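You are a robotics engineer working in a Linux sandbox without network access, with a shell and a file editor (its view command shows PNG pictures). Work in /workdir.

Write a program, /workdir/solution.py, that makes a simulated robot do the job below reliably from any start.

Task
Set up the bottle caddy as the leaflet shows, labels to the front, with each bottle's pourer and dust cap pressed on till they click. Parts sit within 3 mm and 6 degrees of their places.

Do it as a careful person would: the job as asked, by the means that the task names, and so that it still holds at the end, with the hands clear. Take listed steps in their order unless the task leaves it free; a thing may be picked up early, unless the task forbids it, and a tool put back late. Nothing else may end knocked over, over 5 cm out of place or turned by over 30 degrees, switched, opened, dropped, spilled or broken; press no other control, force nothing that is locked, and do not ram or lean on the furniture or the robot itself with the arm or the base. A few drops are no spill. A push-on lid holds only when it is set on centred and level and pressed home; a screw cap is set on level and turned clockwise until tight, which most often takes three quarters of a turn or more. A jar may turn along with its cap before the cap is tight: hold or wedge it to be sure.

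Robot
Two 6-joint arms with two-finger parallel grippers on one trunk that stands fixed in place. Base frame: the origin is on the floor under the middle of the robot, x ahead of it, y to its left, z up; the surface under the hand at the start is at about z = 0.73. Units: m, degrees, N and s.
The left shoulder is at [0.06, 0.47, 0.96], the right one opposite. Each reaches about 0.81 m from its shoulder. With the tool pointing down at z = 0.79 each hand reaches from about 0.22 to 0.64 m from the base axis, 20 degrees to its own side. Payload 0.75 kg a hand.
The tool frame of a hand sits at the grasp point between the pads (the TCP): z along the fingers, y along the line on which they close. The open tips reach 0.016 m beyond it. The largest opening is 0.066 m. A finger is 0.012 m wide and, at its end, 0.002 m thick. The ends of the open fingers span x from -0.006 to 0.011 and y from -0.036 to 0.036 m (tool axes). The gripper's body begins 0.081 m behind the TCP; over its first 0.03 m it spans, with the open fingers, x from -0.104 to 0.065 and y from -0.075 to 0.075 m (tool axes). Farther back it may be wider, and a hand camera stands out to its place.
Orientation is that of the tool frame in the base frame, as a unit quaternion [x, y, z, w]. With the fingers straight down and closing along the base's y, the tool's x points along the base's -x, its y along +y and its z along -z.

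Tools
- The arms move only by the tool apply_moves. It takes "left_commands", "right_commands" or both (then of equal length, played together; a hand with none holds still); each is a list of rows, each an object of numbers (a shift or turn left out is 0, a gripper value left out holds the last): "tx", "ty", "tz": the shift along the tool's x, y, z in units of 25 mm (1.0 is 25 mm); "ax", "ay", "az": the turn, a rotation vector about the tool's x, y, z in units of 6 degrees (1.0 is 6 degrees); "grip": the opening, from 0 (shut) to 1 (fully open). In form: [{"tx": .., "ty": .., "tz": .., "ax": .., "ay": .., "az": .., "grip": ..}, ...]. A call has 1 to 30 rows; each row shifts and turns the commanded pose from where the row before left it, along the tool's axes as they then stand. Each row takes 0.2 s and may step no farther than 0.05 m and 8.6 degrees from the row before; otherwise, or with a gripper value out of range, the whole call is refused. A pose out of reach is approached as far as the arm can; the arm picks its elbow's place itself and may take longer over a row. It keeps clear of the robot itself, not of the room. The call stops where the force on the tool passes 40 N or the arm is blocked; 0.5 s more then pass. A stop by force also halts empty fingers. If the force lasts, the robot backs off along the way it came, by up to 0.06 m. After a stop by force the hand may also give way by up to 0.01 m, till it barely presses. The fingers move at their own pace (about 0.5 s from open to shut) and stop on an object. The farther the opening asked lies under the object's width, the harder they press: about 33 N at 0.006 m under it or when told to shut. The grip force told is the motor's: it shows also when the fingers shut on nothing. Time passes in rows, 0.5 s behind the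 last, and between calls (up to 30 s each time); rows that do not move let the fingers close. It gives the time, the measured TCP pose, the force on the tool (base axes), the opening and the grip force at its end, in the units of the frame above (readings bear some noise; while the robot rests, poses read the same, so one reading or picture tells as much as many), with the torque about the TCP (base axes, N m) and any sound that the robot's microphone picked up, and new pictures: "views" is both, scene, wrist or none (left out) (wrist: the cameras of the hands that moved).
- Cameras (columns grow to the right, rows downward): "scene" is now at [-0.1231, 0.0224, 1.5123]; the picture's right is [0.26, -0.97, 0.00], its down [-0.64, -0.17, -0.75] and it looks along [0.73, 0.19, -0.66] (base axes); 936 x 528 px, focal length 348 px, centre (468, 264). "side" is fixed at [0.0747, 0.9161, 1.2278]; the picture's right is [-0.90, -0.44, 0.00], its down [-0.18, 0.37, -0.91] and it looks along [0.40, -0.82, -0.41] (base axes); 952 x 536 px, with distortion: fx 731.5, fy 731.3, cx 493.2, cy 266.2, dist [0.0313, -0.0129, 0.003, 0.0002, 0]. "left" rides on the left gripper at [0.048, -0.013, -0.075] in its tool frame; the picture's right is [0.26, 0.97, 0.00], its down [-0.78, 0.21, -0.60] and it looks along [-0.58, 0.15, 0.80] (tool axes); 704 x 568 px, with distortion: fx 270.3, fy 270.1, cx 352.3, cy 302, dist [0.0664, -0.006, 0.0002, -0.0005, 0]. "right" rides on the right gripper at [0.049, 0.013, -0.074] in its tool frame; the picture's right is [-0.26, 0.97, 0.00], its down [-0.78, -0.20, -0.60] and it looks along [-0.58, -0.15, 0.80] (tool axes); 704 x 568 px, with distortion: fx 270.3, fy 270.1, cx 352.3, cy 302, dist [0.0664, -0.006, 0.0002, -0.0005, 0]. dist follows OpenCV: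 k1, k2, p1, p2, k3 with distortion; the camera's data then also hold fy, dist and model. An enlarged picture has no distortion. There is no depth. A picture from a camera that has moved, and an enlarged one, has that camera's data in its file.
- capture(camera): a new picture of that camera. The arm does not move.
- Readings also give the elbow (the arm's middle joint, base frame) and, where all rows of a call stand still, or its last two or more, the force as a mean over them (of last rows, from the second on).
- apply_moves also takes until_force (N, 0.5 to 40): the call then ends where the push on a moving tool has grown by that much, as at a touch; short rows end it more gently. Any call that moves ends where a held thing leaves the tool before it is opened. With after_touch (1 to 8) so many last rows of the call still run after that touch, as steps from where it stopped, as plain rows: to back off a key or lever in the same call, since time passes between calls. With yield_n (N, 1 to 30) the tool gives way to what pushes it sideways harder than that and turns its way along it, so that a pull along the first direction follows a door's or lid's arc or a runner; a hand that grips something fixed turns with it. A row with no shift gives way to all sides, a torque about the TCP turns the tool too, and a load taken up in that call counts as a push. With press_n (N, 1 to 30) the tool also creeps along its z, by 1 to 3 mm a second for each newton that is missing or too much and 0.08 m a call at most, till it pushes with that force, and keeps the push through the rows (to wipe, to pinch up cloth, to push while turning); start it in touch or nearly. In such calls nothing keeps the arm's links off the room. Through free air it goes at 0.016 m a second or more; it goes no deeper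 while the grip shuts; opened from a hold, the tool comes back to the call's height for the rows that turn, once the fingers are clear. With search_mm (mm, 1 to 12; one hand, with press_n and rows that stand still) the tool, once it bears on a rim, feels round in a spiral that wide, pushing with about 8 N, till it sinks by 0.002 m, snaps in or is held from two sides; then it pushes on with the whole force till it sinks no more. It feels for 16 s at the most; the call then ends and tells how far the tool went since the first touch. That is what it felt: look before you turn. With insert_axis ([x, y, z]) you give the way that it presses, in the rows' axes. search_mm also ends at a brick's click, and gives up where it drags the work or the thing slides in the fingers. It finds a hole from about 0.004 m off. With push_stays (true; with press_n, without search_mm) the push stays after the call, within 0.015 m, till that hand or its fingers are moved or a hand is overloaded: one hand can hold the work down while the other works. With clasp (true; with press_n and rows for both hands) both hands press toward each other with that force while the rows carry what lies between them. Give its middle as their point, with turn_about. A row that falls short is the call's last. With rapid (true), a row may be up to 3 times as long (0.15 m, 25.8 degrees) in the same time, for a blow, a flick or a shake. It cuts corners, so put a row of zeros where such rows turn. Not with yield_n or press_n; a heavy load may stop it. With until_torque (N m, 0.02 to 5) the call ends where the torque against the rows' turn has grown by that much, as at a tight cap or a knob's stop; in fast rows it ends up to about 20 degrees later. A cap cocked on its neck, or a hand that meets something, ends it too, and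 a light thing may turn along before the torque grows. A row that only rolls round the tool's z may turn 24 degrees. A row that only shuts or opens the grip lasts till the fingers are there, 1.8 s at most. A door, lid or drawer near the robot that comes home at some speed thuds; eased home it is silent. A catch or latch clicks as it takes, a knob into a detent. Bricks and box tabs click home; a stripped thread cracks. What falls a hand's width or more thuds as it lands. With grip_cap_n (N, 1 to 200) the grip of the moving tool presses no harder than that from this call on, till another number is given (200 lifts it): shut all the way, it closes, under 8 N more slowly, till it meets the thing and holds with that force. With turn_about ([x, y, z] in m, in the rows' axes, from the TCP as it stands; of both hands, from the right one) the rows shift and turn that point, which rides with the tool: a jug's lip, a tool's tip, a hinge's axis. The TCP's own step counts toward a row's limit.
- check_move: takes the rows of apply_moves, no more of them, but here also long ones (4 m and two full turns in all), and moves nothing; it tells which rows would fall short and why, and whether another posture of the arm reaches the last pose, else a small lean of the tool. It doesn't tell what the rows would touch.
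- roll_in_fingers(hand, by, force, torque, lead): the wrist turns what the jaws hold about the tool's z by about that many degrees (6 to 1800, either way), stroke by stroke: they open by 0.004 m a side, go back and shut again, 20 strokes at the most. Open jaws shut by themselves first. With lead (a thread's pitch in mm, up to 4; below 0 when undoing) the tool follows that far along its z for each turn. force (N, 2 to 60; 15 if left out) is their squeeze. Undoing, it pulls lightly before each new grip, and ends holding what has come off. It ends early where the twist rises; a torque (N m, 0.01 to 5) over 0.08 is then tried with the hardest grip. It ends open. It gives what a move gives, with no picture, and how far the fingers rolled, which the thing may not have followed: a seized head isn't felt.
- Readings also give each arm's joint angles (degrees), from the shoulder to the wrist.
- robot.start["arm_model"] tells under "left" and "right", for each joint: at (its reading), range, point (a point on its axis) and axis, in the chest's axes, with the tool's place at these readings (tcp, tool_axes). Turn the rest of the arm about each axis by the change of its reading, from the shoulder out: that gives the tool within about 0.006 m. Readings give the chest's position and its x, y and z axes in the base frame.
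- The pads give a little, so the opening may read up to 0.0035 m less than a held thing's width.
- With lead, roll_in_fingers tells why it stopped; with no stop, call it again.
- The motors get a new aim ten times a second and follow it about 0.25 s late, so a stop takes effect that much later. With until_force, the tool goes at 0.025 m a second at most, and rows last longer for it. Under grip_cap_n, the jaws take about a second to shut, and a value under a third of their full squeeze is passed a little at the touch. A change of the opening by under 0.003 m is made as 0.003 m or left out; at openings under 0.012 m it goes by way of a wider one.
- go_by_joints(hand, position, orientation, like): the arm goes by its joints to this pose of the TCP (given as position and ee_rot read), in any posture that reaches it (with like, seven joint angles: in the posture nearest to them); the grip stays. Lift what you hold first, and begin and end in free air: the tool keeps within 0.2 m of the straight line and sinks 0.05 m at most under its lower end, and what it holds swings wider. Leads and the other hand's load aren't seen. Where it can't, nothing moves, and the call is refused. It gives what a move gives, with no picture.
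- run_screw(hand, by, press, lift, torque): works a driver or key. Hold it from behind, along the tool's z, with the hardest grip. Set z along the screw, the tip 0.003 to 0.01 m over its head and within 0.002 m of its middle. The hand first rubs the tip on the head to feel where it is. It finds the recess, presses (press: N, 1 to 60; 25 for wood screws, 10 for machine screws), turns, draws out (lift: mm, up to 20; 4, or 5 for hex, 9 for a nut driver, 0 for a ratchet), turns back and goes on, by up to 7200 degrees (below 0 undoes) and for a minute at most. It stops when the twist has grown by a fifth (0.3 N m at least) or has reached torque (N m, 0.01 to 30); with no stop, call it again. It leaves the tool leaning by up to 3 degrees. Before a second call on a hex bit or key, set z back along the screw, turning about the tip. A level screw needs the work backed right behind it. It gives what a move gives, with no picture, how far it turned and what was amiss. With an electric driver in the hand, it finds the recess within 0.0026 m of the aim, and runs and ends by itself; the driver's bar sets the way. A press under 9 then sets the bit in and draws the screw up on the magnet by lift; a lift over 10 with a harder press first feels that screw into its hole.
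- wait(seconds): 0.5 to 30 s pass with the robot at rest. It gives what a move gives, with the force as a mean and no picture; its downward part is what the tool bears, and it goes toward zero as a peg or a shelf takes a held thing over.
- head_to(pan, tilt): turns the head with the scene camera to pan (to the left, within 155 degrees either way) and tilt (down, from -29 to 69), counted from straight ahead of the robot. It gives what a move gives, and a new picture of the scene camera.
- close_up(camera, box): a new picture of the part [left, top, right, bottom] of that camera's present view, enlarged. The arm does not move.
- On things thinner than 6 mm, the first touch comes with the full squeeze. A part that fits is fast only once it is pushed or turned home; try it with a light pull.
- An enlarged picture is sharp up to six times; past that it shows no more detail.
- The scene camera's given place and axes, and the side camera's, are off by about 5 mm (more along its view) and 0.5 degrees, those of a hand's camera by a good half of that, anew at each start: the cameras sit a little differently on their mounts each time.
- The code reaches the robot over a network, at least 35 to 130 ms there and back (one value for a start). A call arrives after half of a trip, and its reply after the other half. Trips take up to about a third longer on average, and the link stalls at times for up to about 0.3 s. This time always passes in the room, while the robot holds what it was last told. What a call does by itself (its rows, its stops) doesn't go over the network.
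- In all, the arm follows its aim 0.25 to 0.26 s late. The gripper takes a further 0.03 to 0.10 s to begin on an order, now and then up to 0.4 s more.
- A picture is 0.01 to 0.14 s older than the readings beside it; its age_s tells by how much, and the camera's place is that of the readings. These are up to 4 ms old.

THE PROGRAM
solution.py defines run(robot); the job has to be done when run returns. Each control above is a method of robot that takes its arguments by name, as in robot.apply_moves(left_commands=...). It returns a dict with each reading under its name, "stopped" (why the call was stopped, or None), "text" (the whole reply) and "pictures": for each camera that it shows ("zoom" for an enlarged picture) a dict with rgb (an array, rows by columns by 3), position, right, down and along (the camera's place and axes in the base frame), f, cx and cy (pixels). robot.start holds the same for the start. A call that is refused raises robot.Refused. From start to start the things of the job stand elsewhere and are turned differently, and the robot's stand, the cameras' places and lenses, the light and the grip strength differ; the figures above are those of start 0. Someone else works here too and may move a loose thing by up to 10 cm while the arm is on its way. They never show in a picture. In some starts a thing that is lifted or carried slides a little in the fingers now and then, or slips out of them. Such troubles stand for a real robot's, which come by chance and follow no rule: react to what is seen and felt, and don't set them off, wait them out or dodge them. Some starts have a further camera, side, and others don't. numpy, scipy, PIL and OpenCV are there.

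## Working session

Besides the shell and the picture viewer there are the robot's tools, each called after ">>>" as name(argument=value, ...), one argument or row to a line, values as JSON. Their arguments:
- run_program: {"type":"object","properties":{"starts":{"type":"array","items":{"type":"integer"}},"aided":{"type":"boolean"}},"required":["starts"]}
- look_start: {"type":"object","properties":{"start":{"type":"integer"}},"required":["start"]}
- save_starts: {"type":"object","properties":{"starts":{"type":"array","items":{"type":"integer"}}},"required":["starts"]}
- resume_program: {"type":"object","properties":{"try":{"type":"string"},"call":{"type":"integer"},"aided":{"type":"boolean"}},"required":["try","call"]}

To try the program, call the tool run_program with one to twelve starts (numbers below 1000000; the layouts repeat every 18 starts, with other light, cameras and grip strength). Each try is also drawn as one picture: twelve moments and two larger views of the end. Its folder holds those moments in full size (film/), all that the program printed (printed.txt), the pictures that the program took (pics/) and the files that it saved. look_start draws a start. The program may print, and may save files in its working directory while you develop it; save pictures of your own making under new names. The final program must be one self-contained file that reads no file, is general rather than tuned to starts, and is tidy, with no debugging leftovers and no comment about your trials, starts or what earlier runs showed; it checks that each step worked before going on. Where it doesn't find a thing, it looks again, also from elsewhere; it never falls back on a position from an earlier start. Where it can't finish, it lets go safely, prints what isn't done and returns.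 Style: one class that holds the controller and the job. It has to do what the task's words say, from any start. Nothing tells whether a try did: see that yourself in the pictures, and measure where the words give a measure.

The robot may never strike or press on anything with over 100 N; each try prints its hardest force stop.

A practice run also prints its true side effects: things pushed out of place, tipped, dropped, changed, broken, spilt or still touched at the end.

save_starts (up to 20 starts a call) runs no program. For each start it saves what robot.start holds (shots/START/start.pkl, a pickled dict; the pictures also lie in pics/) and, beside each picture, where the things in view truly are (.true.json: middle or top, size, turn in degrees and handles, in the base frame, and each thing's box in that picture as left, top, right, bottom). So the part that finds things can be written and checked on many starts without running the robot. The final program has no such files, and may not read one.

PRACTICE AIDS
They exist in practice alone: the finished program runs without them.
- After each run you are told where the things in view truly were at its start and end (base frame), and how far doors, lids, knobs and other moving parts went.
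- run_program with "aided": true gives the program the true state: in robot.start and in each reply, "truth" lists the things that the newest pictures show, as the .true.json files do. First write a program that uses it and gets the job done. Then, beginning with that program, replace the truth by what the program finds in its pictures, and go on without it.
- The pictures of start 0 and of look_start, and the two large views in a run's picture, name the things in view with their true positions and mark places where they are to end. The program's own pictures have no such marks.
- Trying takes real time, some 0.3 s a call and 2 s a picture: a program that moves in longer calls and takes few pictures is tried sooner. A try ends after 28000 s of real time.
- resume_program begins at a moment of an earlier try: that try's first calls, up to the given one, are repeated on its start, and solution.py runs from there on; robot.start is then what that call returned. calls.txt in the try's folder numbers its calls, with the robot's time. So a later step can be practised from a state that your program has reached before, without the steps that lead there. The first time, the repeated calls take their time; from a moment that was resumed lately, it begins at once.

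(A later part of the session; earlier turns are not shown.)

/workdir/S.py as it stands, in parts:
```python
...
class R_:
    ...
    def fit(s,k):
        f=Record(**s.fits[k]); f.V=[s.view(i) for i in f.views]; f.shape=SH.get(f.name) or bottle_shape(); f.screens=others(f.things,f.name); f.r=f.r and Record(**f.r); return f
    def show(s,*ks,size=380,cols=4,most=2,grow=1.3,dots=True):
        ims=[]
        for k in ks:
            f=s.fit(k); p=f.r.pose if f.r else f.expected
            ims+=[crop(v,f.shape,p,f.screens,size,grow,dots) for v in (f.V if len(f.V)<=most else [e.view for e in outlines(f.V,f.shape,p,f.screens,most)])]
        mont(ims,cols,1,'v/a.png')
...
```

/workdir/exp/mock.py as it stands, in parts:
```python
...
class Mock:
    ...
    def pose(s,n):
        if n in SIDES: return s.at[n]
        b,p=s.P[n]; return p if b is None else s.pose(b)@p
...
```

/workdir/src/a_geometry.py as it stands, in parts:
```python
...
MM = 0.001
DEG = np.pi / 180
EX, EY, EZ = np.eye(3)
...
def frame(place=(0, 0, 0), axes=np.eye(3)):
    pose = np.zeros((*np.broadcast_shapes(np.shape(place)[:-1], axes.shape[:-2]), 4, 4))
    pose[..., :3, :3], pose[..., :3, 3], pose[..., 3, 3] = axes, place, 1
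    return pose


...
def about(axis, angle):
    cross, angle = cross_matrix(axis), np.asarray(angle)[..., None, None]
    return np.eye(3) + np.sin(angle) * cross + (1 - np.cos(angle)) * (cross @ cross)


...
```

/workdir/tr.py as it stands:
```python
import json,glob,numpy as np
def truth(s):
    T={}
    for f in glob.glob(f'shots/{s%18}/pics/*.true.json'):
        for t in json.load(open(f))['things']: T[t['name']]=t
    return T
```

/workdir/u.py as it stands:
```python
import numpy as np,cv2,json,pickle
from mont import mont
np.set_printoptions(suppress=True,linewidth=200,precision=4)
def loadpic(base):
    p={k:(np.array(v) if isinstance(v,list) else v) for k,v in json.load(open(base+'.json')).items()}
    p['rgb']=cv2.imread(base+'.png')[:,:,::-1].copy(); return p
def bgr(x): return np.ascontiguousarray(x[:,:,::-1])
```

```bash
cd /workdir && cat > exp/q1.py <<'EOF'
from S import *
R=R_('022_start169')
for k in list(range(20,72))+list(range(170,214)):
    f=R.fits[k]; r=f['r']
    print(k,f['call'],f['name'],f['why'],len(f['views']),np.round(f['expected'][:3,3]/MM), r and (np.round(r['pose'][:3,3]/MM), round(np.degrees(np.arctan2(r['pose'][1,0],r['pose'][0,0]))), round(r['match'],2),round(r['tint'],2),round(r['sight'],2),round(r['merit'],2)))
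EOF
./py exp/q1.py; cat src/e_fit.py
```

```text
20 87 plain bottle find 37 [342. 164. 730.] (array([345., 162., 731.]), 21, np.float64(0.48), np.float64(0.93), 1.0, np.float64(1.15))
21 87 plain bottle find 37 [342. 164. 730.] (array([345., 163., 730.]), 24, np.float64(0.51), np.float64(0.95), 1.0, np.float64(1.22))
22 87 plain bottle find 37 [342. 164. 730.] (array([345., 163., 730.]), 65, np.float64(0.44), np.float64(0.82), 1.0, np.float64(1.04))
23 88 plain bottle find 38 [342. 164. 730.] (array([345., 161., 730.]), -72, np.float64(0.55), np.float64(0.89), 1.0, np.float64(1.3))
24 88 plain bottle find 38 [342. 164. 730.] (array([345., 162., 730.]), 23, np.float64(0.52), np.float64(0.91), 1.0, np.float64(1.24))
25 88 plain bottle find 38 [342. 164. 730.] (array([345., 162., 730.]), 56, np.float64(0.43), np.float64(0.81), 1.0, np.float64(1.03))
26 88 plain bottle find 37 [602. 252. 730.] (array([601., 256., 730.]), 5, np.float64(0.52), np.float64(0.77), 1.0, np.float64(1.24))
27 88 plain bottle find 37 [602. 252. 730.] (array([601., 256., 730.]), 33, np.float64(0.49), np.float64(0.78), 1.0, np.float64(1.16))
28 88 plain bottle find 37 [602. 252. 730.] (array([601., 257., 729.]), 63, np.float64(0.5), np.float64(0.81), 1.0, np.float64(1.19))
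29 89 plain bottle find 38 [602. 252. 730.] (array([600., 257., 730.]), -4, np.float64(0.6), np.float64(0.77), 1.0, np.float64(1.42))
30 89 plain bottle find 38 [602. 252. 730.] (array([600., 257., 730.]), -112, np.float64(0.6), np.float64(0.74), 1.0, np.float64(1.42))
31 89 plain bottle find 38 [602. 252. 730.] (array([600., 257., 730.]), 43, np.float64(0.6), np.float64(0.76), 1.0, np.float64(1.42))
32 89 plain bottle find 37 [558. 380. 730.] (array([552., 375., 730.]), 15, np.float64(0.54), np.float64(0.69), 1.0, np.float64(1.28))
33 89 plain bottle find 37 [558. 380. 730.] (array([552., 375., 730.]), 35, np.float64(0.52), np.float64(0.64), 1.0, np.float64(1.25))
34 89 plain bottle find 37 [558. 380. 730.] (array([552., 375., 730.]), 62, np.float64(0.47), np.float64(0.64), 1.0, np.float64(1.12))
35 90 plain bottle find 38 [558. 380. 730.] (array([552., 375., 730.]), -84, np.float64(0.57), np.float64(0.63), 1.0, np.float64(1.35))
36 90 plain bottle find 38 [558. 380. 730.] (array([552., 375., 730.]), 32, np.float64(0.51), np.float64(0.64), 1.0, np.float64(1.21))
37 90 plain bottle find 38 [558. 380. 730.] (array([552., 375., 730.]), 38, np.float64(0.56), np.float64(0.59), 1.0, np.float64(1.33))
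38 90 green bottle find 38 [552. 375. 730.] (array([551., 375., 730.]), -76, np.float64(0.61), np.float64(0.69), 1.0, np.float64(1.45))
39 90 plain bottle find 37 [342. 164. 730.] (array([345., 162., 731.]), 21, np.float64(0.48), np.float64(0.93), 1.0, np.float64(1.15))
40 90 plain bottle find 37 [342. 164. 730.] (array([345., 163., 730.]), 24, np.float64(0.51), np.float64(0.95), 1.0, np.float64(1.22))
41 90 plain bottle find 37 [342. 164. 730.] (array([345., 163., 730.]), 65, np.float64(0.44), np.float64(0.82), 1.0, np.float64(1.04))
42 91 plain bottle find 38 [342. 164. 730.] (array([345., 161., 730.]), -72, np.float64(0.54), np.float64(0.89), 1.0, np.float64(1.3))
43 91 plain bottle find 38 [342. 164. 730.] (array([345., 162., 730.]), 23, np.float64(0.52), np.float64(0.91), 1.0, np.float64(1.24))
44 91 plain bottle find 38 [342. 164. 730.] (array([345., 162., 730.]), 56, np.float64(0.44), np.float64(0.81), 1.0, np.float64(1.04))
45 91 red bottle find 38 [345. 161. 730.] (array([345., 163., 731.]), -64, np.float64(0.4), np.float64(0.91), 1.0, np.float64(0.95))
46 91 plain bottle find 37 [602. 252. 730.] (array([601., 256., 730.]), 5, np.float64(0.52), np.float64(0.77), 1.0, np.float64(1.24))
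47 91 plain bottle find 37 [602. 252. 730.] (array([601., 256., 730.]), 33, np.float64(0.49), np.float64(0.78), 1.0, np.float64(1.16))
48 91 plain bottle find 37 [602. 252. 730.] (array([601., 257., 729.]), 63, np.float64(0.5), np.float64(0.81), 1.0, np.float64(1.19))
49 92 plain bottle find 38 [602. 252. 730.] (array([600., 257., 730.]), -4, np.float64(0.6), np.float64(0.77), 1.0, np.float64(1.42))
50 92 plain bottle find 38 [602. 252. 730.] (array([600., 257., 730.]), 43, np.float64(0.6), np.float64(0.74), 1.0, np.float64(1.42))
51 92 plain bottle find 38 [602. 252. 730.] (array([600., 257., 730.]), -112, np.float64(0.6), np.float64(0.76), 1.0, np.float64(1.42))
52 92 plain bottle find 37 [450. 636. 730.] (array([458., 633., 730.]), -2, np.float64(0.27), np.float64(0.74), 1.0, np.float64(0.65))
53 92 plain bottle find 37 [450. 636. 730.] (array([456., 637., 730.]), 21, np.float64(0.27), np.float64(0.74), 1.0, np.float64(0.64))
54 92 plain bottle find 37 [450. 636. 730.] (array([453., 636., 730.]), 45, np.float64(0.28), np.float64(0.74), 1.0, np.float64(0.66))
55 92 plain bottle find 37 [666. 636. 730.] (array([664., 630., 730.]), -2, np.float64(0.27), np.float64(0.6), 1.0, np.float64(0.63))
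56 92 plain bottle find 37 [666. 636. 730.] (array([662., 626., 729.]), 35, np.float64(0.27), np.float64(0.61), 1.0, np.float64(0.63))
57 92 plain bottle find 37 [666. 636. 730.] (array([664., 629., 730.]), 66, np.float64(0.26), np.float64(0.67), 1.0, np.float64(0.63))
58 92 plain bottle find 37 [354. 144. 730.] (array([345., 162., 730.]), 24, np.float64(0.51), np.float64(0.72), 1.0, np.float64(1.2))
59 92 plain bottle find 37 [354. 144. 730.] (array([345., 162., 730.]), 27, np.float64(0.52), np.float64(0.74), 1.0, np.float64(1.24))
60 92 plain bottle find 37 [354. 144. 730.] (array([345., 162., 730.]), 53, np.float64(0.43), np.float64(0.76), 1.0, np.float64(1.02))
61 93 plain bottle find 38 [354. 144. 730.] (array([345., 162., 730.]), 23, np.float64(0.5), np.float64(0.72), 1.0, np.float64(1.19))
62 93 plain bottle find 38 [354. 144. 730.] (array([344., 162., 730.]), -62, np.float64(0.51), np.float64(0.71), 1.0, np.float64(1.21))
63 93 plain bottle find 38 [354. 144. 730.] (array([345., 162., 730.]), 52, np.float64(0.44), np.float64(0.75), 1.0, np.float64(1.04))
64 93 red bottle find 38 [344. 162. 730.] (array([345., 164., 730.]), -63, np.float64(0.4), np.float64(0.91), 1.0, np.float64(0.95))
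65 93 plain bottle find 37 [354. 184. 730.] (array([345., 166., 730.]), -5, np.float64(0.39), np.float64(0.84), 1.0, np.float64(0.93))
66 93 plain bottle find 37 [354. 184. 730.] (array([344., 166., 730.]), 23, np.float64(0.5), np.float64(0.92), 1.0, np.float64(1.2))
67 93 plain bottle find 37 [354. 184. 730.] (array([345., 165., 730.]), 43, np.float64(0.43), np.float64(0.86), 1.0, np.float64(1.04))
68 94 plain bottle find 38 [354. 184. 730.] (array([345., 166., 730.]), -7, np.float64(0.4), np.float64(0.88), 1.0, np.float64(0.95))
69 94 plain bottle find 38 [354. 184. 730.] (array([345., 165., 730.]), -64, np.float64(0.45), np.float64(0.91), 1.0, np.float64(1.08))
70 94 plain bottle find 38 [354. 184. 730.] (array([345., 165., 730.]), 42, np.float64(0.44), np.float64(0.83), 1.0, np.float64(1.05))
71 94 red bottle find 38 [345. 165. 730.] (array([344., 165., 730.]), -65, np.float64(0.39), np.float64(0.9), 1.0, np.float64(0.94))
170 108 plain bottle find 38 [342. 164. 730.] (array([345., 162., 731.]), 21, np.float64(0.48), np.float64(0.93), 1.0, np.float64(1.15))
171 108 plain bottle find 38 [342. 164. 730.] (array([345., 163., 730.]), 24, np.float64(0.51), np.float64(0.95), 1.0, np.float64(1.22))
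172 108 plain bottle find 38 [342. 164. 730.] (array([345., 163., 730.]), 65, np.float64(0.44), np.float64(0.82), 1.0, np.float64(1.04))
173 109 plain bottle find 39 [342. 164. 730.] (array([345., 161., 730.]), -72, np.float64(0.55), np.float64(0.89), 1.0, np.float64(1.3))
174 109 plain bottle find 39 [342. 164. 730.] (array([345., 162., 730.]), 23, np.float64(0.54), np.float64(0.91), 1.0, np.float64(1.28))
175 109 plain bottle find 39 [342. 164. 730.] (array([345., 162., 730.]), 57, np.float64(0.44), np.float64(0.81), 1.0, np.float64(1.04))
176 109 red bottle find 39 [345. 161. 730.] (array([345., 163., 731.]), -64, np.float64(0.39), np.float64(0.91), 1.0, np.float64(0.94))
177 109 plain bottle find 38 [450. 636. 730.] (array([458., 633., 730.]), -2, np.float64(0.27), np.float64(0.74), 1.0, np.float64(0.65))
178 109 plain bottle find 38 [450. 636. 730.] (array([456., 637., 730.]), 21, np.float64(0.27), np.float64(0.74), 1.0, np.float64(0.64))
179 109 plain bottle find 38 [450. 636. 730.] (array([453., 636., 730.]), 45, np.float64(0.28), np.float64(0.74), 1.0, np.float64(0.66))
180 109 plain bottle find 38 [666. 636. 730.] (array([664., 630., 730.]), -2, np.float64(0.27), np.float64(0.6), 1.0, np.float64(0.63))
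181 109 plain bottle find 38 [666. 636. 730.] (array([662., 626., 729.]), 35, np.float64(0.27), np.float64(0.61), 1.0, np.float64(0.63))
182 109 plain bottle find 38 [666. 636. 730.] (array([664., 629., 730.]), 66, np.float64(0.26), np.float64(0.67), 1.0, np.float64(0.63))
183 109 plain bottle find 38 [354. 144. 730.] (array([345., 162., 730.]), 24, np.float64(0.51), np.float64(0.72), 1.0, np.float64(1.2))
184 109 plain bottle find 38 [354. 144. 730.] (array([345., 162., 730.]), 27, np.float64(0.52), np.float64(0.74), 1.0, np.float64(1.24))
185 109 plain bottle find 38 [354. 144. 730.] (array([345., 162., 730.]), 53, np.float64(0.43), np.float64(0.76), 1.0, np.float64(1.02))
186 110 plain bottle find 39 [354. 144. 730.] (array([345., 162., 730.]), 24, np.float64(0.5), np.float64(0.72), 1.0, np.float64(1.2))
187 110 plain bottle find 39 [354. 144. 730.] (array([344., 162., 730.]), -63, np.float64(0.51), np.float64(0.71), 1.0, np.float64(1.22))
188 110 plain bottle find 39 [354. 144. 730.] (array([345., 161., 730.]), 53, np.float64(0.43), np.float64(0.75), 1.0, np.float64(1.03))
189 110 red bottle find 39 [344. 162. 730.] (array([345., 164., 730.]), -63, np.float64(0.4), np.float64(0.91), 1.0, np.float64(0.95))
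190 110 plain bottle find 38 [354. 184. 730.] (array([345., 166., 730.]), -5, np.float64(0.39), np.float64(0.84), 1.0, np.float64(0.93))
191 110 plain bottle find 38 [354. 184. 730.] (array([344., 166., 730.]), 23, np.float64(0.5), np.float64(0.92), 1.0, np.float64(1.2))
192 110 plain bottle find 38 [354. 184. 730.] (array([345., 165., 730.]), 43, np.float64(0.43), np.float64(0.86), 1.0, np.float64(1.04))
193 111 plain bottle find 39 [354. 184. 730.] (array([345., 166., 730.]), -8, np.float64(0.4), np.float64(0.88), 1.0, np.float64(0.96))
194 111 plain bottle find 39 [354. 184. 730.] (array([345., 165., 730.]), -64, np.float64(0.45), np.float64(0.91), 1.0, np.float64(1.08))
195 111 plain bottle find 39 [354. 184. 730.] (array([345., 165., 730.]), 42, np.float64(0.44), np.float64(0.83), 1.0, np.float64(1.06))
196 111 red bottle find 39 [345. 165. 730.] (array([344., 165., 730.]), -65, np.float64(0.39), np.float64(0.9), 1.0, np.float64(0.93))
197 111 plain bottle find 38 [330. 144. 730.] (array([345., 160., 729.]), 19, np.float64(0.48), np.float64(0.91), 1.0, np.float64(1.13))
198 111 plain bottle find 38 [330. 144. 730.] (array([345., 162., 730.]), 24, np.float64(0.5), np.float64(0.94), 1.0, np.float64(1.2))
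199 111 plain bottle find 38 [330. 144. 730.] (array([341., 156., 729.]), 52, np.float64(0.32), np.float64(0.91), 1.0, np.float64(0.76))
200 112 plain bottle find 39 [330. 144. 730.] (array([344., 159., 729.]), 17, np.float64(0.47), np.float64(0.88), 1.0, np.float64(1.12))
201 112 plain bottle find 39 [330. 144. 730.] (array([345., 161., 730.]), -62, np.float64(0.56), np.float64(0.91), 1.0, np.float64(1.34))
202 112 plain bottle find 39 [330. 144. 730.] (array([345., 162., 730.]), 43, np.float64(0.44), np.float64(0.92), 1.0, np.float64(1.06))
203 112 red bottle find 39 [345. 161. 730.] (array([345., 163., 731.]), -62, np.float64(0.4), np.float64(0.91), 1.0, np.float64(0.96))
204 112 plain bottle find 38 [366. 164. 730.] (array([345., 162., 730.]), -9, np.float64(0.41), np.float64(0.65), 1.0, np.float64(0.97))
205 112 plain bottle find 38 [366. 164. 730.] (array([344., 162., 730.]), 28, np.float64(0.5), np.float64(0.65), 1.0, np.float64(1.19))
206 112 plain bottle find 38 [366. 164. 730.] (array([345., 162., 730.]), 59, np.float64(0.42), np.float64(0.67), 1.0, np.float64(0.99))
207 113 plain bottle find 39 [366. 164. 730.] (array([344., 162., 730.]), 3, np.float64(0.42), np.float64(0.66), 1.0, np.float64(1.0))
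208 113 plain bottle find 39 [366. 164. 730.] (array([344., 162., 730.]), -61, np.float64(0.49), np.float64(0.65), 1.0, np.float64(1.17))
209 113 plain bottle find 39 [366. 164. 730.] (array([345., 162., 730.]), 60, np.float64(0.42), np.float64(0.67), 1.0, np.float64(1.0))
210 113 red bottle find 39 [344. 162. 730.] (array([344., 164., 730.]), -63, np.float64(0.41), np.float64(0.91), 1.0, np.float64(0.97))
211 113 plain bottle find 38 [658. 612. 730.] (array([654., 613., 730.]), -3, np.float64(0.26), np.float64(0.49), 1.0, np.float64(0.61))
212 113 plain bottle find 38 [658. 612. 730.] (array([659., 617., 730.]), 28, np.float64(0.29), np.float64(0.56), 1.0, np.float64(0.69))
213 113 plain bottle find 38 [658. 612. 730.] (array([662., 610., 730.]), 72, np.float64(0.28), np.float64(0.48), 1.0, np.float64(0.66))


# ---------------------------------------------------------------- fitting shapes to pictures

WOOD = np.array([0.8, 0.63, 0.49])


def ramp(value, low, high):
    return np.clip((value - low) / (high - low), 0, 1)


def likeness(balanced, colour):
    """How much each pixel looks like the colour; for ANY, its brightness and two hues (all logarithmic)."""
    r, g, b = cv2.split(np.log(balanced + 0.05))
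    light, redder, yellower = (r + g) / 2, r - g, g - b
    return {ANY: lambda: cv2.merge([light, 1.5 * redder, yellower]),
            GREEN: lambda: ramp(-redder, -0.05, 0.45) * ramp(yellower, -0.05, 0.15),
            RED: lambda: ramp(redder - 0.7 * np.maximum(yellower, 0), 0.2, 0.8),
            YELLOW: lambda: ramp(yellower - abs(redder), 0.12, 0.6) * ramp(redder, -0.1, 0.05),
            WINE: lambda: np.maximum(ramp(-g, 0.8, 1.25) * ramp(redder, 0.03, 0.15) * ramp(-yellower, -0.55, -0.35),
                                     0.6 * ramp(-g, 0.4, 0.65) * ramp(-yellower, -0.1, 0)),
            DARK: lambda: ramp(-g - 2 * yellower, 0.1, 0.4) * ramp(redder, 0.04, 0.12),
            GREY: lambda: ramp(-abs(r - b), -0.3, -0.16) * ramp(light, -1.7, -1.3),
            PAPER: lambda: ramp(light, -1.35, -0.95) * ramp(-redder, -0.36, -0.24) * ramp(-abs(yellower - 0.25), -0.3, -0.17),
            WHITE: lambda: ramp(-abs(r - b), -0.34, -0.2) * ramp(light, -0.6, -0.3)}[colour]()


def sample(image, pixels):
    return cv2.remap(image, pixels.astype(np.float32), None, cv2.INTER_LINEAR, borderMode=cv2.BORDER_REPLICATE)


def colour_at(view, colour, pixels, grain=1.0):
    """The likeness to the colour at rows of pixels, in a picture coarsened to this grain."""
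    size, flat = np.array(view.rgb.shape[1::-1]), pixels.reshape(-1, 2)
    low = np.clip(flat.min(0) - 3 * grain, 0, size - 3 * grain).astype(int)
    high = np.clip(flat.max(0) + 4 * grain, low + 2 * grain, size).astype(int)
    patch = cv2.resize(view.rgb[low[1]:high[1], low[0]:high[0]], None, None, 1 / grain, 1 / grain, cv2.INTER_AREA)
    balanced = cv2.GaussianBlur(patch.astype(np.float32), (0, 0), 0.8) / view.white.astype(np.float32)
    return sample(likeness(balanced, colour), (pixels - low + 0.5) / grain - 0.5)


def hidden(eye, points, solids, margin, own=False):
    """Which points lie in or behind one of the solids; a thing's own solids hide only what is behind them."""
    result, ways = np.zeros(len(points), bool), (points - eye).T
    for planes in (part.planes for part in solids):
        slope = planes[:, :3] @ ways + 1e-12
        crossing = (margin - planes[:, :3] @ eye - planes[:, 3])[:, None] / slope
        enter, leave = np.where(slope < 0, crossing, 0).max(0), np.where(slope > 0, crossing, 9).min(0)
        result |= (enter < np.minimum(leave, 1)) & (leave < (1 if own else np.inf))
    return result


def in_frame(view, pixels):
    return ((pixels > 3) & (pixels < np.array(view.rgb.shape[1::-1]) - 4)).all(-1)


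def in_sight(view, points, screens):
    inside = in_frame(view, project(view, points))
    if inside.any():
        inside[inside] = ~hidden(view.pose[:3, 3], points[inside], view.screens + screens, 0.7 * MM)
    return inside


def outline(view, shape, pose, screens):
    """The edge samples that the view shows, with their pixels, outward normals and motion per step of the pose."""
    eye = carry(inverse(pose), view.pose[:3, 3])
    rows = shape.edges
    first, second = (((eye - rows[:, :3]) * rows[:, k:k + 3]).sum(1) > 0 for k in (6, 9))
    rows = rows[np.choose(rows[:, 12].astype(int), [first ^ second, first | second, first])]
    rows = rows[~hidden(eye, rows[:, :3], shape.solids, 0.3 * MM, own=True)]
    seen = rows[in_sight(view, carry(pose, rows[:, :3]), screens)]
    if len(seen) < 15:
        return None
    points = carry(pose, seen[:, :3])
    pixels = project(view, points)
    by_shift = np.stack([(project(view, points + 1e-5 * axis) - pixels) / 1e-5 for axis in np.eye(3)], 2)
    along, out = (np.einsum("nij,nj->ni", by_shift, v @ pose[:3, :3].T)
                  for v in (seen[:, 3:6], seen[:, 6:9] * (seen[:, 12:13] != FROM_FRONT) + seen[:, 9:12]))
    normals = unit(along[:, ::-1] * (1, -1))
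    normals *= np.where((normals * out).sum(1, keepdims=True) < 0, -1, 1)
    scale = np.linalg.norm(by_shift, axis=(1, 2)) / np.sqrt(2)
    return Record(view=view, pixels=pixels, normals=normals, colour=seen[:, 13].astype(int), scale=np.median(scale),
                  motion=np.concatenate([by_shift, np.cross((points - pose[:3, 3])[:, None], by_shift)], 2),
                  weight=seen[:, 14] * np.linalg.norm(along, axis=1) / scale, share=len(seen) / len(rows))


def outlines(views, shape, pose, screens, most=6):
    """The outlines in those views that show the shape best."""
    found = filter(None, (outline(view, shape, pose, screens) for view in views))
    return sorted(found, key=lambda edges: -edges.weight.sum() ** 2 * edges.scale)[:most]


def edge_strength(edges, pixels, reach):
    """How clearly each sample lies on an edge of its kind; pixels holds rows of positions for all samples."""
    strength = np.zeros(pixels.shape[:2], np.float32)
    for colour in np.unique(edges.colour):
        part = edges.colour == colour
        sides = np.vstack([pixels[:, part] + side * reach * edges.normals[part] for side in (-1, 1)])
        step = np.subtract(*np.split(colour_at(edges.view, colour, sides, max(1, reach / 2)), 2))
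        strength[:, part] = np.sqrt(np.einsum("ijk,ijk->ij", step, step)) if colour == ANY else np.maximum(step, 0)
    return strength


def rough_fit(sights, pose, doubt):
    """Tries poses at random within the doubt (a covariance), narrowing down on the best."""
    root = np.linalg.cholesky(doubt + 1e-14 * np.eye(6))
    motion = np.vstack([edges.motion @ root / edges.scale for edges in sights])
    stretch = np.einsum("nij,nik->jk", motion, motion) / len(motion)
    coarsest = min(np.sqrt(np.trace(stretch)) / 2, np.ptp(sights[0].pixels, axis=0).min() / sights[0].scale / 5)
    finest = max(1.5 / sights[0].scale, 0.3 * MM)
    chance, best, width = np.random.default_rng(0), np.zeros((1, 6)), np.inf
    for reach in [finest * k for k in (8, 4, 2) if finest * k < coarsest] + [finest] * 2:
        scatter = np.linalg.cholesky(np.linalg.inv(np.eye(6) + stretch / width ** 2))
        tries = np.vstack([best, best[chance.integers(len(best), size=400)] + chance.normal(size=(400, 6)) @ scatter.T])
        scores = []
        for edges in sights:
            moved = edges.pixels + np.tensordot(tries @ root.T, edges.motion, (1, 2))
            strength = edge_strength(edges, moved, np.clip(reach * edges.scale, 1, 40))
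            scores.append(np.average(strength / (strength + 0.3), axis=1, weights=edges.weight))
        score = np.average(scores, axis=0, weights=[edges.share for edges in sights]) - 0.003 * (tries ** 2).sum(1)
        best, width = tries[np.argsort(-score)[:8]], 0.7 * reach
    return nudged(pose, root @ best[0])


def edge_peaks(edges, slack):
    """The edges that the picture has near each sample: how far out they lie (pixels) and how clear they are."""
    offsets = np.arange(-round(3 * slack) - 2, round(3 * slack) + 3.0)[:, None]
    profile = edge_strength(edges, edges.pixels + offsets[..., None] * edges.normals, 1)
    before, peak, after = profile[:-2], profile[1:-1], profile[2:]
    return (offsets[1:-1] + np.clip((after - before) / np.maximum(4 * peak - 2 * (before + after), 1e-6), -0.5, 0.5),
            peak ** 2 / (peak ** 2 + 0.1 ** 2) * ((peak >= before) & (peak > after)))


def colour_match(views, tells, pose, screens):
    """How well the marks that are in sight have their colours."""
    tells = tells[tells[:, 4] > 0]
    points, values = carry(pose, tells[:, :3]), [[0.5]]
    for view in views:
        seen = in_sight(view, points, screens)
        values += [colour_at(view, int(colour), project(view, points[seen & (tells[:, 3] == colour)])[None], 2)[0]
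                   for colour in np.unique(tells[seen, 3])]
    return np.concatenate(values).mean()


def fit(views, shape, expected, doubt, screens):
    """Fits a shape's edges to the views. Gives the pose, how much of the edges is in sight, how well they and the colours
    match (each 0 to 1), and a merit, which is above 1 for a good fit; None if too little is in sight."""
    sights = outlines(views, shape, expected, screens)
    if not sights:
        return None
    pose, belief = rough_fit(sights, expected, doubt), np.linalg.inv(doubt + 1e-14 * np.eye(6))
    for ease in (2.5, 1.7, 1.3, 1, 1):
        sights = outlines([edges.view for edges in sights], shape, pose, screens)
        if not sights:
            return None
        for edges in sights:
            edges.slack = ease * np.hypot(0.8, 0.3 * MM * edges.scale)
            edges.spot, edges.clarity = edge_peaks(edges, edges.slack)
            edges.noise = spread(0.25 + 0.7 * np.linalg.norm(edges.view.pose[:3, 3] - pose[:3, 3]), 0.1)
        step = np.zeros(6)
        for _ in range(4):
            stiffness, force = belief.copy(), -belief @ difference(pose, expected)
            for edges in sights:
                slope = np.einsum("ni,nij->nj", edges.normals, edges.motion)
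                vote = edges.clarity * np.exp(-0.5 * ((edges.spot - slope @ step) / edges.slack) ** 2)
                target, found = (vote * edges.spot).sum(0) / (vote.sum(0) + 1e-9), vote.sum(0) / (vote.sum(0) + 0.15)
                weighted = slope.T * found * edges.weight / edges.slack ** 2 * min(1, 30 / edges.weight.sum())
                weighted = np.linalg.solve(np.eye(6) + weighted @ slope @ edges.noise, weighted)
                stiffness, force = stiffness + weighted @ slope, force + weighted @ target
                edges.match = np.average(vote.max(0), weights=edges.weight)
            step = np.linalg.solve(stiffness, force)
        pose = nudged(pose, step)
    shares = [edges.share for edges in sights]
    match = np.average([edges.match for edges in sights], weights=shares)
    tint = colour_match([edges.view for edges in sights], shape.marks, pose, screens)
    least_match = shape.least_match * (0.84 if shape.kind == "bottle" and pose[2, 2] < 0.8 else 1)
    return Record(pose=pose, sight=max(shares), match=match, tint=tint,
                  merit=min(match / least_match, tint / (0.2 if shape.kind in ("bottle", "measure") else 0.49)))
```

```bash
cd /workdir && cat > exp/q2.py <<'EOF'
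from S import *
R=R_('022_start169')
f=R.fit(45)
yaw=lambda p: round(np.degrees(np.arctan2(p[1,0],p[0,0])),1)
print(f.truth, yaw(f.expected), yaw(f.r.pose))
for y in range(-90,-50,4):
    p=frame(f.expected[:3,3],about(EZ,y*DEG))
    r=fit(f.V,f.shape,p,f.doubt,f.screens); print(y,yaw(r.pose),np.round(r.pose[:3,3]/MM,1),round(r.match,2))
R.show(45,most=6,cols=3)
EOF
./py exp/q2.py
```

```text
{'name': 'square red bitter bottle', 'centre': [0.347, 0.167, 0.794], 'size': [0.046, 0.046, 0.128], 'yaw': -65.0, 'tilt': 0, 'foot_top_z': [0.73, 0.858], 'call': 91} -72.3 -63.8
-90 -75.0 [344.9 162.4 730.5] 0.4
-86 -75.8 [344.4 162.1 730.6] 0.4
-82 -74.6 [344.3 162.7 730.3] 0.4
-78 -74.2 [344.2 162.9 730.2] 0.4
-74 -64.8 [344.8 162.9 730.7] 0.4
-70 -64.0 [344.8 162.9 730.7] 0.4
-66 -63.5 [344.7 162.9 730.8] 0.4
-62 -62.9 [344.7 162.9 730.8] 0.4
-58 -62.4 [344.7 162.9 730.7] 0.4
-54 -62.1 [344.7 162.9 730.7] 0.4
```

View /workdir/v/a.png

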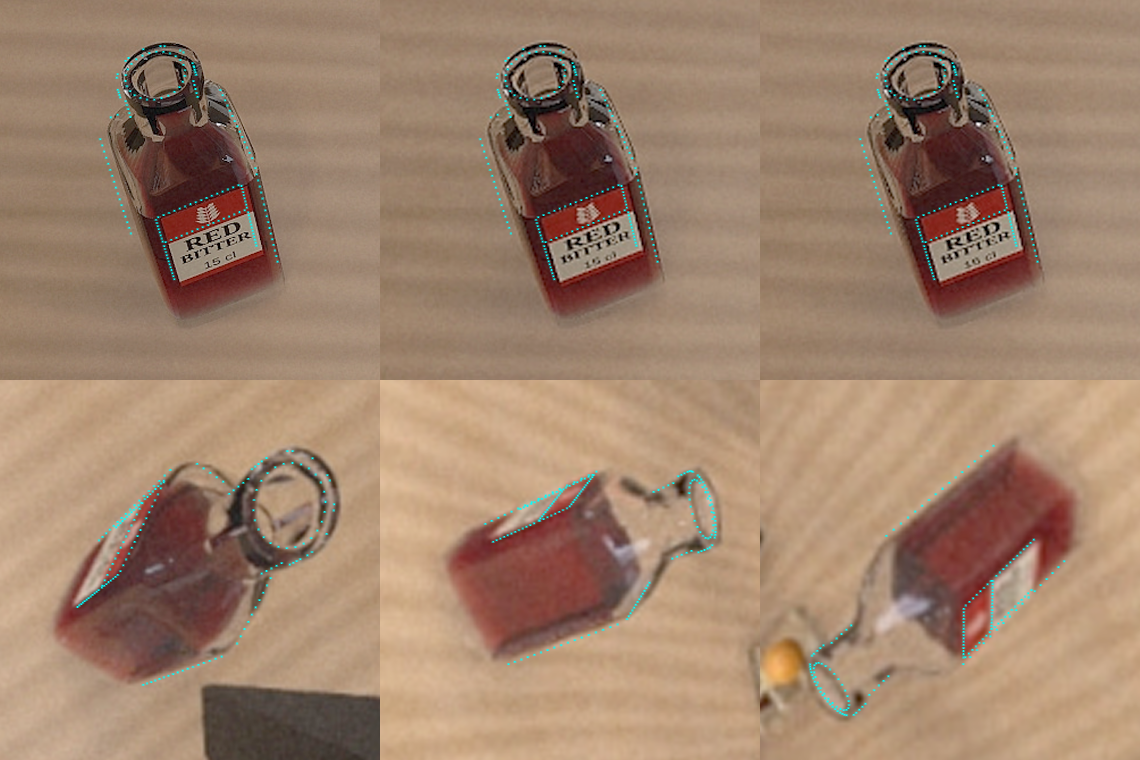

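```bash
cd /workdir && grep -n "red bottle" runs/022_start169/log.txt | sed -n 8,20p | cut -c1-170; grep -n -B6 -A8 SETBACK runs/022_start170/log.txt | cut -c1-190; sed -n 520,811p src/h_job1.py
```

```text
21: 166   467 find red bottle #..448 1 [345.4 160.8 729.8] tilt 0 m 0.54 t 0.84  TRUE [1.6 6.2 0.2] tilt 0 age 0
50: 204   542 pick red bottle
51: 208   551  fit#473 pick red bottle [0.2 1.0 -0.2 -0.0 0.0 1.3] m 0.47 t 0.88 s 0.99 true-fit [1.3 5.2 0.4] yaw -1 tilt 0
52: 208   551  fit#474 pick red bottle [0.2 1.0 -0.2 -0.0 0.0 1.3] m 0.47 t 0.88 s 0.99 true-fit [1.4 5.1 0.4] yaw -1 tilt 0
57: 217   569  fit#475 check_hold red bottle [-0.3 -0.1 0.2 0.0 0.2 0.0] m 0.46 t 0.64 s 1.00 true-fit [2.3 5.7 1.7] yaw -0 tilt 1
58: 217   569  fit#476 check_hold red bottle [-2.0 1.7 0.5 1.1 1.3 -0.4] m 0.52 t 0.65 s 1.00 true-fit [2.8 5.2 1.4] yaw 0 tilt 1
59: 217   569  fit#477 check_hold red bottle [-3.3 2.3 0.4 1.7 2.3 -0.5] m 0.56 t 0.64 s 1.00 true-fit [3.0 5.2 1.6] yaw 0 tilt 1
80: 242   597  fit#482 inspect red bottle [0.6 1.0 -0.0 0.0 0.0 0.8] m 0.54 t 0.71 s 0.92 true-fit [3.6 6.0 -0.2] yaw -1 tilt 0
81: 242   597  fit#483 inspect red bottle [0.7 1.4 0.1 0.0 0.0 0.2] m 0.53 t 0.72 s 0.91 true-fit [3.5 5.6 -0.3] yaw -0 tilt 0
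174: 373   802  fit#574 line_up red bottle [0.1 0.5 0.1 0.0 -0.0 0.8] m 0.64 t 0.78 s 0.97 true-fit [3.1 6.8 0.6] yaw -1 tilt 0
175: 373   802  fit#575 line_up red bottle [0.1 0.6 0.1 0.0 0.0 1.0] m 0.64 t 0.78 s 0.97 true-fit [3.1 6.8 0.6] yaw -1 tilt 0
193: 394   827  fit#576 inspect red bottle [0.3 -0.2 -0.2 0.0 0.0 -0.2] m 0.62 t 0.77 s 0.70 true-fit [2.9 7.0 0.8] yaw -1 tilt 0
194: 394   827  fit#577 inspect red bottle [0.5 -0.1 -0.2 0.0 0.0 -0.2] m 0.62 t 0.77 s 0.70 true-fit [2.7 7.0 0.8] yaw -1 tilt 0
102- 260   569  land [1.8 -0.4 1.3] F [-6.8 8.2 5.7] gap 26.10
103- 261   570  land [2.1 -0.3 1.3] F [-5.5 8.2 9.7] gap 26.10
104- 262   571  land [2.1 -0.2 1.3] F [-4.9 8.6 13.3] gap 26.10
105- 263   572  land [2.5 -1.3 1.3] F [-2.0 6.5 17.6] gap 26.10
106- 268   577  fit#284 set_down plain bottle [0.6 -0.0 -0.0 -0.0 0.0 -17.1] m 0.55 t 0.84 s 1.00
107- 268   577  fit#285 set_down plain bottle [0.3 -0.2 0.2 -0.0 0.0 -18.0] m 0.58 t 0.85 s 1.00
108: 268   577  !! SETBACK the label of the green bottle isn't as it was thought to be
109- 268   577 back_off
110- 275   590 pick green bottle
111- 279   598  fit#300 pick plain bottle [2.2 0.1 -0.4 -0.0 -0.0 -10.2] m 0.54 t 0.89 s 1.00
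112- 279   598  fit#301 pick plain bottle [2.5 0.1 -0.4 -0.0 -0.0 -10.6] m 0.54 t 0.89 s 1.00
113- 280   602  settle 1 [0.7 -0.7 0.7] [0.2 0.1 0.0] tilt 0 q3 98
114- 285   607  settle 5 [0.6 -0.2 -1.0] [0.2 -0.0 -0.2] tilt 0 q3 98
115- 286   608  shut 26.10 24.80
116- 287   612 set_down left
        shape, legs = thing.shape, list(transfers(thing.shape, thing.pose, goals, self.obstacles(thing)))
        if not legs:
            raise Setback(f"no grip brings the {thing.name} to its place")
        leg, planned = legs[min(skip, len(legs) - 1)], squared(shape, thing.pose)
        hand, arm, grasp = leg.hand, self.arms[leg.hand], leg.grasp
        self.grip(hand, grasp.opening)
        self.travel(hand, joints_for(hand, shifted(planned @ leg.grip, grasp.up)), self.obstacles())
        self.confirm(hand, thing, self.close_looks([hand, "scene"], (shape, thing.pose)), 3)
        take, change = squared(shape, thing.pose) @ leg.grip, difference(squared(shape, thing.pose), planned)
        if np.linalg.norm(change[:3]) > 8 * MM or np.linalg.norm(change[3:]) > 15 * DEG:
            raise Setback(f"the {thing.name} needs another grip")
        self.descend(hand, take, grasp.pads, 0.7 * MM)
        self.grip(hand, 0)
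        if abs(self.gap(hand) + 1.3 * MM - grasp.width) > 3.5 * MM:
            self.note(thing, None if thing.fell else thing.pose)
            raise Setback(f"the fingers missed the {thing.name}")
        seat = inverse(self.tool(hand)) @ squared(shape, thing.pose)
        seat = shifted(seat, -carry(seat, grasp.point)[1] * EY)
        arm.held = Record(thing=thing, shape=shape, grasp=grasp, pose=seat, taken=seat)
        arm.load = 2.0 if shape.kind == "bottle" else 0.0
        self.note(thing, None)
        thing.last_pose = None
        thing.clicked = thing.was_seated = thing.fell = False
        self.slide(hand, shifted(take, grasp.up), 4 * MM)
        self.check_grip(hand)
        return leg.stop

    def bring(self, hand, stops):
        """Carries the held part to hover over one of the stops. Returns that stop and the tool's pose for it."""
        arm = self.arms[hand]
        for stop, tool in ways_down(hand, arm.held, stops, arm.target, self.obstacles()):
            goal = joints_for(hand, shifted(tool, arm.held.grasp.up))
            if self.route(hand, goal, self.obstacles()) is not None:
                self.travel(hand, goal, self.obstacles())
                return stop, tool
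        raise Setback(f"the {arm.held.thing.name} can't be brought there as it is held")

    def line_up(self, hand, stops=None):
        """Hovers with the held part over its seat, or over one of the stops, as both are seen to be from there."""
        held = self.arms[hand].held
        thing, base = held.thing, held.thing.base
        for _ in range(4):
            stop, tool = self.bring(hand, stops or [self.seat(thing)])
            planned = tool @ held.pose
            subjects = [(held.shape, self.tool(hand) @ held.pose)] + ([] if stops else [(base.shape, base.pose)])
            views = self.close_looks([hand, "scene"], *subjects)
            self.check_hold(hand, views)
            if not stops:
                self.confirm(hand, base, views, 1.5)
                planned = self.seat(thing) @ inverse(stop) @ planned
            change = difference(planned @ inverse(held.pose), tool)
            if np.linalg.norm(change[:3]) < 5 * MM and np.linalg.norm(change[3:]) < 4 * DEG:
                return planned
        raise Setback(f"the {thing.name} doesn't keep still in the fingers")

    def height(self, hand, pose):
        """How far the held part is above this pose."""
        self.check_grip(hand)
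        return (self.tool(hand) @ self.arms[hand].held.pose)[2, 3] - pose[2, 3]

    def land(self, hand, pose, aim, height):
        """Lowers the held part until it is within this height of the pose, or bears on something; aim is the tool's pose there."""
        for beyond in np.arange(0, 8, 2.5) * MM:
            self.slide(hand, shifted(aim, -beyond * EZ), 2.5 * MM)
            if self.height(hand, pose) < height:
                return

    def wiggle(self, hand, pose, height):
        """Circles with a part that has caught on something, and twists a square one, until it sinks under this height.

        Tells whether it did."""
        arm, held = self.arms[hand], self.arms[hand].held
        tool, trim = tool_pose(hand, arm.target), arm.trim.copy()
        for count, offset in enumerate(rings((1.5, 0), (2.5, 0), (3.5, 0), count=7) * MM):
            if self.height(hand, pose) < height:
                return True
            twist = about(EZ, held.shape.turns * np.sin(count * np.pi / 2) * (2 + count / 4) * DEG)
            twisted = joints_for(hand, tool @ held.pose @ frame(axes=twist) @ inverse(held.pose))
            arm.trim = trim + twisted - arm.target + self.correction(hand, held.pose[:3, 3], offset, 1)
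            self.follow(hand, [arm.target])
        arm.trim = trim
        return False

    def enter(self, hand, pose):
        """Lowers the held part into its seat, feeling around where it catches on the rim."""
        held = self.arms[hand].held
        tip, entry = held.pose[:3, 3], held.shape.entry
        above = (entry + 4 * MM) * EZ
        for offset in np.vstack([np.zeros(3), 2 * MM * spokes(3, held.thing.setbacks / 2)]):
            aim = self.descend(hand, shifted(pose @ inverse(held.pose), above + offset), tip, 0.5 * MM)
            for depth in np.arange(3, 16, 3) * MM:
                self.settle(hand, shifted(aim, -depth * EZ), tip, 0.3 * MM, 2.5 * MM, tries=1)
            if self.wiggle(hand, pose, entry - 7 * MM):
                break
        else:
            raise Setback(f"the {held.thing.name} doesn't enter its seat")
        loose = 0 if held.thing.base is self.caddy else 4 * MM
        self.land(hand, pose, shifted(aim, -above), loose + 1 * MM)
        if not self.wiggle(hand, pose, loose + 3.5 * MM):
            raise Setback(f"the {held.thing.name} sticks above its seat")

    def ease_off(self, hand):
        """Takes the aim back to where the arm stands, so that it no longer presses on anything."""
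        arm, q = self.arms[hand], self.joints(hand)
        arm.target, arm.trimmed, arm.trim, arm.trend = q, q, np.zeros(6), np.zeros(6)
        self.drive(hand, np.linspace(arm.aim, q, 4)[1:])

    def press(self, hand, point):
        """Pushes straight down, harder and harder, until there is a click. Tells whether there was one."""
        q, start, trim = self.joints(hand), carry(self.tool(hand), point), np.zeros(6)
        for force in np.arange(12, 39, 2.0):
            if "snap" in self.heard:
                break
            try:
                self.drive(hand, [q + trim + weight_torques(hand, q, force, 0) / STIFFNESS])
            except Setback:
                break
            miss = start - carry(self.tool(hand), point)
            if miss[2] > 8 * MM or np.linalg.norm(miss[:2]) > 6 * MM or np.linalg.norm(self.reply[f"{hand}_force"]) > 37:
                break
            trim += 0.7 * self.correction(hand, point, miss * (1, 1, 0), 1)
        return "snap" in self.heard

    def let_go(self, hand):
        """Opens the fingers and rises clear of the part."""
        arm = self.arms[hand]
        grasp, arm.load = arm.held.grasp, 0.0
        self.ease_off(hand)
        tool, arm.held = self.tool(hand), None
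        self.grip(hand, grasp.opening)
        self.slide(hand, shifted(tool, grasp.up))

    def set_down(self, hand, stops):
        """Leaves the held part on the table."""
        held = self.arms[hand].held
        pose = self.line_up(hand, stops)
        aim = self.descend(hand, shifted(pose @ inverse(held.pose), 5 * MM * EZ), held.grasp.pads, 1.2 * MM)
        self.land(hand, pose, shifted(aim, -5 * MM * EZ), -1.5 * MM)
        self.note(held.thing, pose)
        self.let_go(hand)
        self.confirm(hand, held.thing, self.close_looks([hand, "scene"], (held.shape, pose)), 3)

    def insert(self, hand):
        """Puts the held part on its seat; a pourer or a cap is pressed on in the same grip."""
        thing, pose = self.arms[hand].held.thing, self.line_up(hand)
        self.heard = ""
        self.enter(hand, pose)
        clicked = thing.base is not self.caddy and self.press(hand, self.arms[hand].held.grasp.pads)
        self.note(thing, self.seat(thing))
        self.let_go(hand)
        thing.clicked, thing.was_seated = clicked and "pop" not in self.heard, True
        self.inspect(hand, thing)

    def inspect(self, hand, thing):
        """Looks whether a part is on its seat."""
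        views = self.close_looks([hand, "scene"], (thing.shape, thing.pose), (thing.base.shape, thing.base.pose))
        self.confirm(hand, thing.base, views, 1.5)
        self.confirm(hand, thing, views, 1.5)

    def press_home(self, thing):
        """Presses a pourer or cap that sits loosely on its seat with the fingertips: on the collar, or on the top."""
        grasp, seat = thing.shape.grasps[0], self.seat(thing)
        gap, top = (14 * MM, 35 * MM) if thing.shape.kind == "pourer" else (0, 24 * MM)
        tilts = np.arange(-54, 55, 6)[:, None] * DEG
        axes, tips = tool_axes(HEADINGS, tilts), (16 * EZ + (2.5 + 5 * np.sign(tilts)) * EX) * MM
        tools = frame(carry(seat, top * EZ) - np.einsum("thij,tj->thi", axes, tips), axes)
        costs = np.array([tool_costs(hand, grasp, tools, self.obstacles(thing)) for hand in SIDES])
        if not np.isfinite(costs.min()):
            raise Setback(f"no hand gets at the {thing.name} to press it")
        side, tilt, heading = np.unravel_index(costs.argmin(), costs.shape)
        hand, tool = list(SIDES)[side], tools[tilt, heading]
        self.grip(hand, grasp.opening)
        self.travel(hand, joints_for(hand, shifted(tool, grasp.up)), self.obstacles())
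        self.inspect(hand, thing)
        tool = shifted(tool, thing.pose[:3, 3] - seat[:3, 3])
        aim = self.descend(hand, shifted(tool, 5 * MM * EZ), tips[tilt], 0.6 * MM)
        self.grip(hand, gap)
        self.heard = ""
        self.slide(hand, shifted(aim, -7 * MM * EZ), 2 * MM)
        thing.clicked = self.press(hand, tips[tilt])
        self.ease_off(hand)
        self.slide(hand, shifted(tool, 6 * MM * EZ))
        self.grip(hand, grasp.opening)
        self.slide(hand, shifted(tool, grasp.up))
        self.inspect(hand, thing)
        if not thing.clicked:
            raise Setback(f"the {thing.name} didn't click")

    def back_off(self):
        """After a setback: frees empty fingers, and lifts the hands straight out of whatever they are close to."""
        for hand, arm in self.arms.items():
            with contextlib.suppress(Setback):
                self.check_grip(hand)
            with contextlib.suppress(Setback):
                if not arm.held and self.reply[f"{hand}_grasp_force"] > 3:
                    self.grip(hand, self.gap(hand) + 16 * MM)
                if abs(arm.target - posture(hand, PARK)).max() > 5 * DEG:
                    self.slide(hand, tool_pose(hand, raised(hand, arm.target, self.tool(hand)[2, 3] + 45 * MM, 0)))

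    # ------------------------------------------------------------ the steps

    def move(self, thing, goals=None, skip=0):
        """Brings a part one leg nearer to its seat, or to one of the goals."""
        seat = self.seat(thing)
        stop = seat if self.holding(thing) else self.pick(thing, goals or [seat], skip)
        hand = self.holding(thing)
        arm = self.arms[hand]
        if not ways_down(hand, arm.held, [stop], arm.target, self.obstacles()) or stop is seat and goals:
            self.put_aside(hand)
        elif stop is seat:
            self.insert(hand)
        else:
            self.set_down(hand, [stop])

    def put_aside(self, hand):
        """Leaves the held part on any free spot of the table."""
        self.set_down(hand, [stop for stop, _ in relay_stops(self.arms[hand].held.shape, True, self.obstacles())])

    def done(self, thing):
        return thing.seated and (thing.base is self.caddy or thing.clicked)

    def shut_in(self):
        """The parts that can be taken now, but no longer once the bottles stand in the caddy with all that goes on them."""
        towers = [part for bottle in self.steps[0] for part in placed(TOWER + bottle.shape.solids, self.seat(bottle))]
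        return [thing for step in self.steps[1:] for thing in step if thing.pose is not None and not thing.seated
                and grasp_costs(thing.shape, thing.pose, self.obstacles(thing, *self.steps[0]) + towers).min()
                > grasp_costs(thing.shape, thing.pose, self.obstacles(thing)).min() + RELAY_COST]

    def advance(self, thing):
        """Does the next thing that a part needs."""
        for hand, arm in self.arms.items():
            if arm.held and (arm.held.thing is not thing or thing.setbacks % 3 == 2):
                return self.put_aside(hand)
        if thing.shape.kind == "bottle" and not thing.setbacks:
            for other in self.shut_in():
                return self.move(other, [frame(spot) for spot in free_spots(self.obstacles())])
        if thing.unread:
            return self.move(thing, [frame(spot, about(EZ, -55 * DEG)) for spot in free_spots(self.obstacles())])
        return self.press_home(thing) if thing.seated else self.move(thing, skip=3 * (thing.setbacks // 2))

    def next_part(self):
        """The part to see to next: of the first step that isn't complete, and one that hasn't been given up."""
        for step in self.steps:
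            due = [thing for thing in step if not self.done(thing)]
            if due:
                def rank(thing):
                    return thing.setbacks // 2, self.seat(thing)[1, 3] * (1 if thing.base is self.caddy else -1)

                return min((thing for thing in due if thing.setbacks < MOST_SETBACKS and thing.base.pose is not None),
                           key=rank, default=None)
        return None

    def work(self):
        self.search(self.calibrate(), self.things)
        thing = self.caddy
        for _ in range(MOST_ROUNDS):
            try:
                self.survey(thing)
                thing = self.next_part()
                if not thing:
                    return
                if self.lost(thing):
                    thing.setbacks += 2
                    raise Setback(f"the {thing.name} isn't found")
                self.advance(thing)
            except Setback as setback:
                print(f"Trying again: {setback}.")
                thing.setbacks += 1
                self.back_off()

    def withdraw(self):
        """Sets down what is still held, and takes both arms out of the way."""
        for hand in [*SIDES] * 3:
            try:
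                if self.arms[hand].held:
                    self.put_aside(hand)
                self.park(hand, self.obstacles())
            except Setback:
                self.back_off()

    def run(self):
        try:
            self.work()
        except Setback as setback:
            print(f"Giving up: {setback}.")
        self.withdraw()
        undone = [thing.name for step in self.steps for thing in step if not self.done(thing)]
        print(f"Not done: {', '.join(undone)}." if undone else "The caddy is set up.")


def run(robot):
    CaddyJob(robot).run()
```

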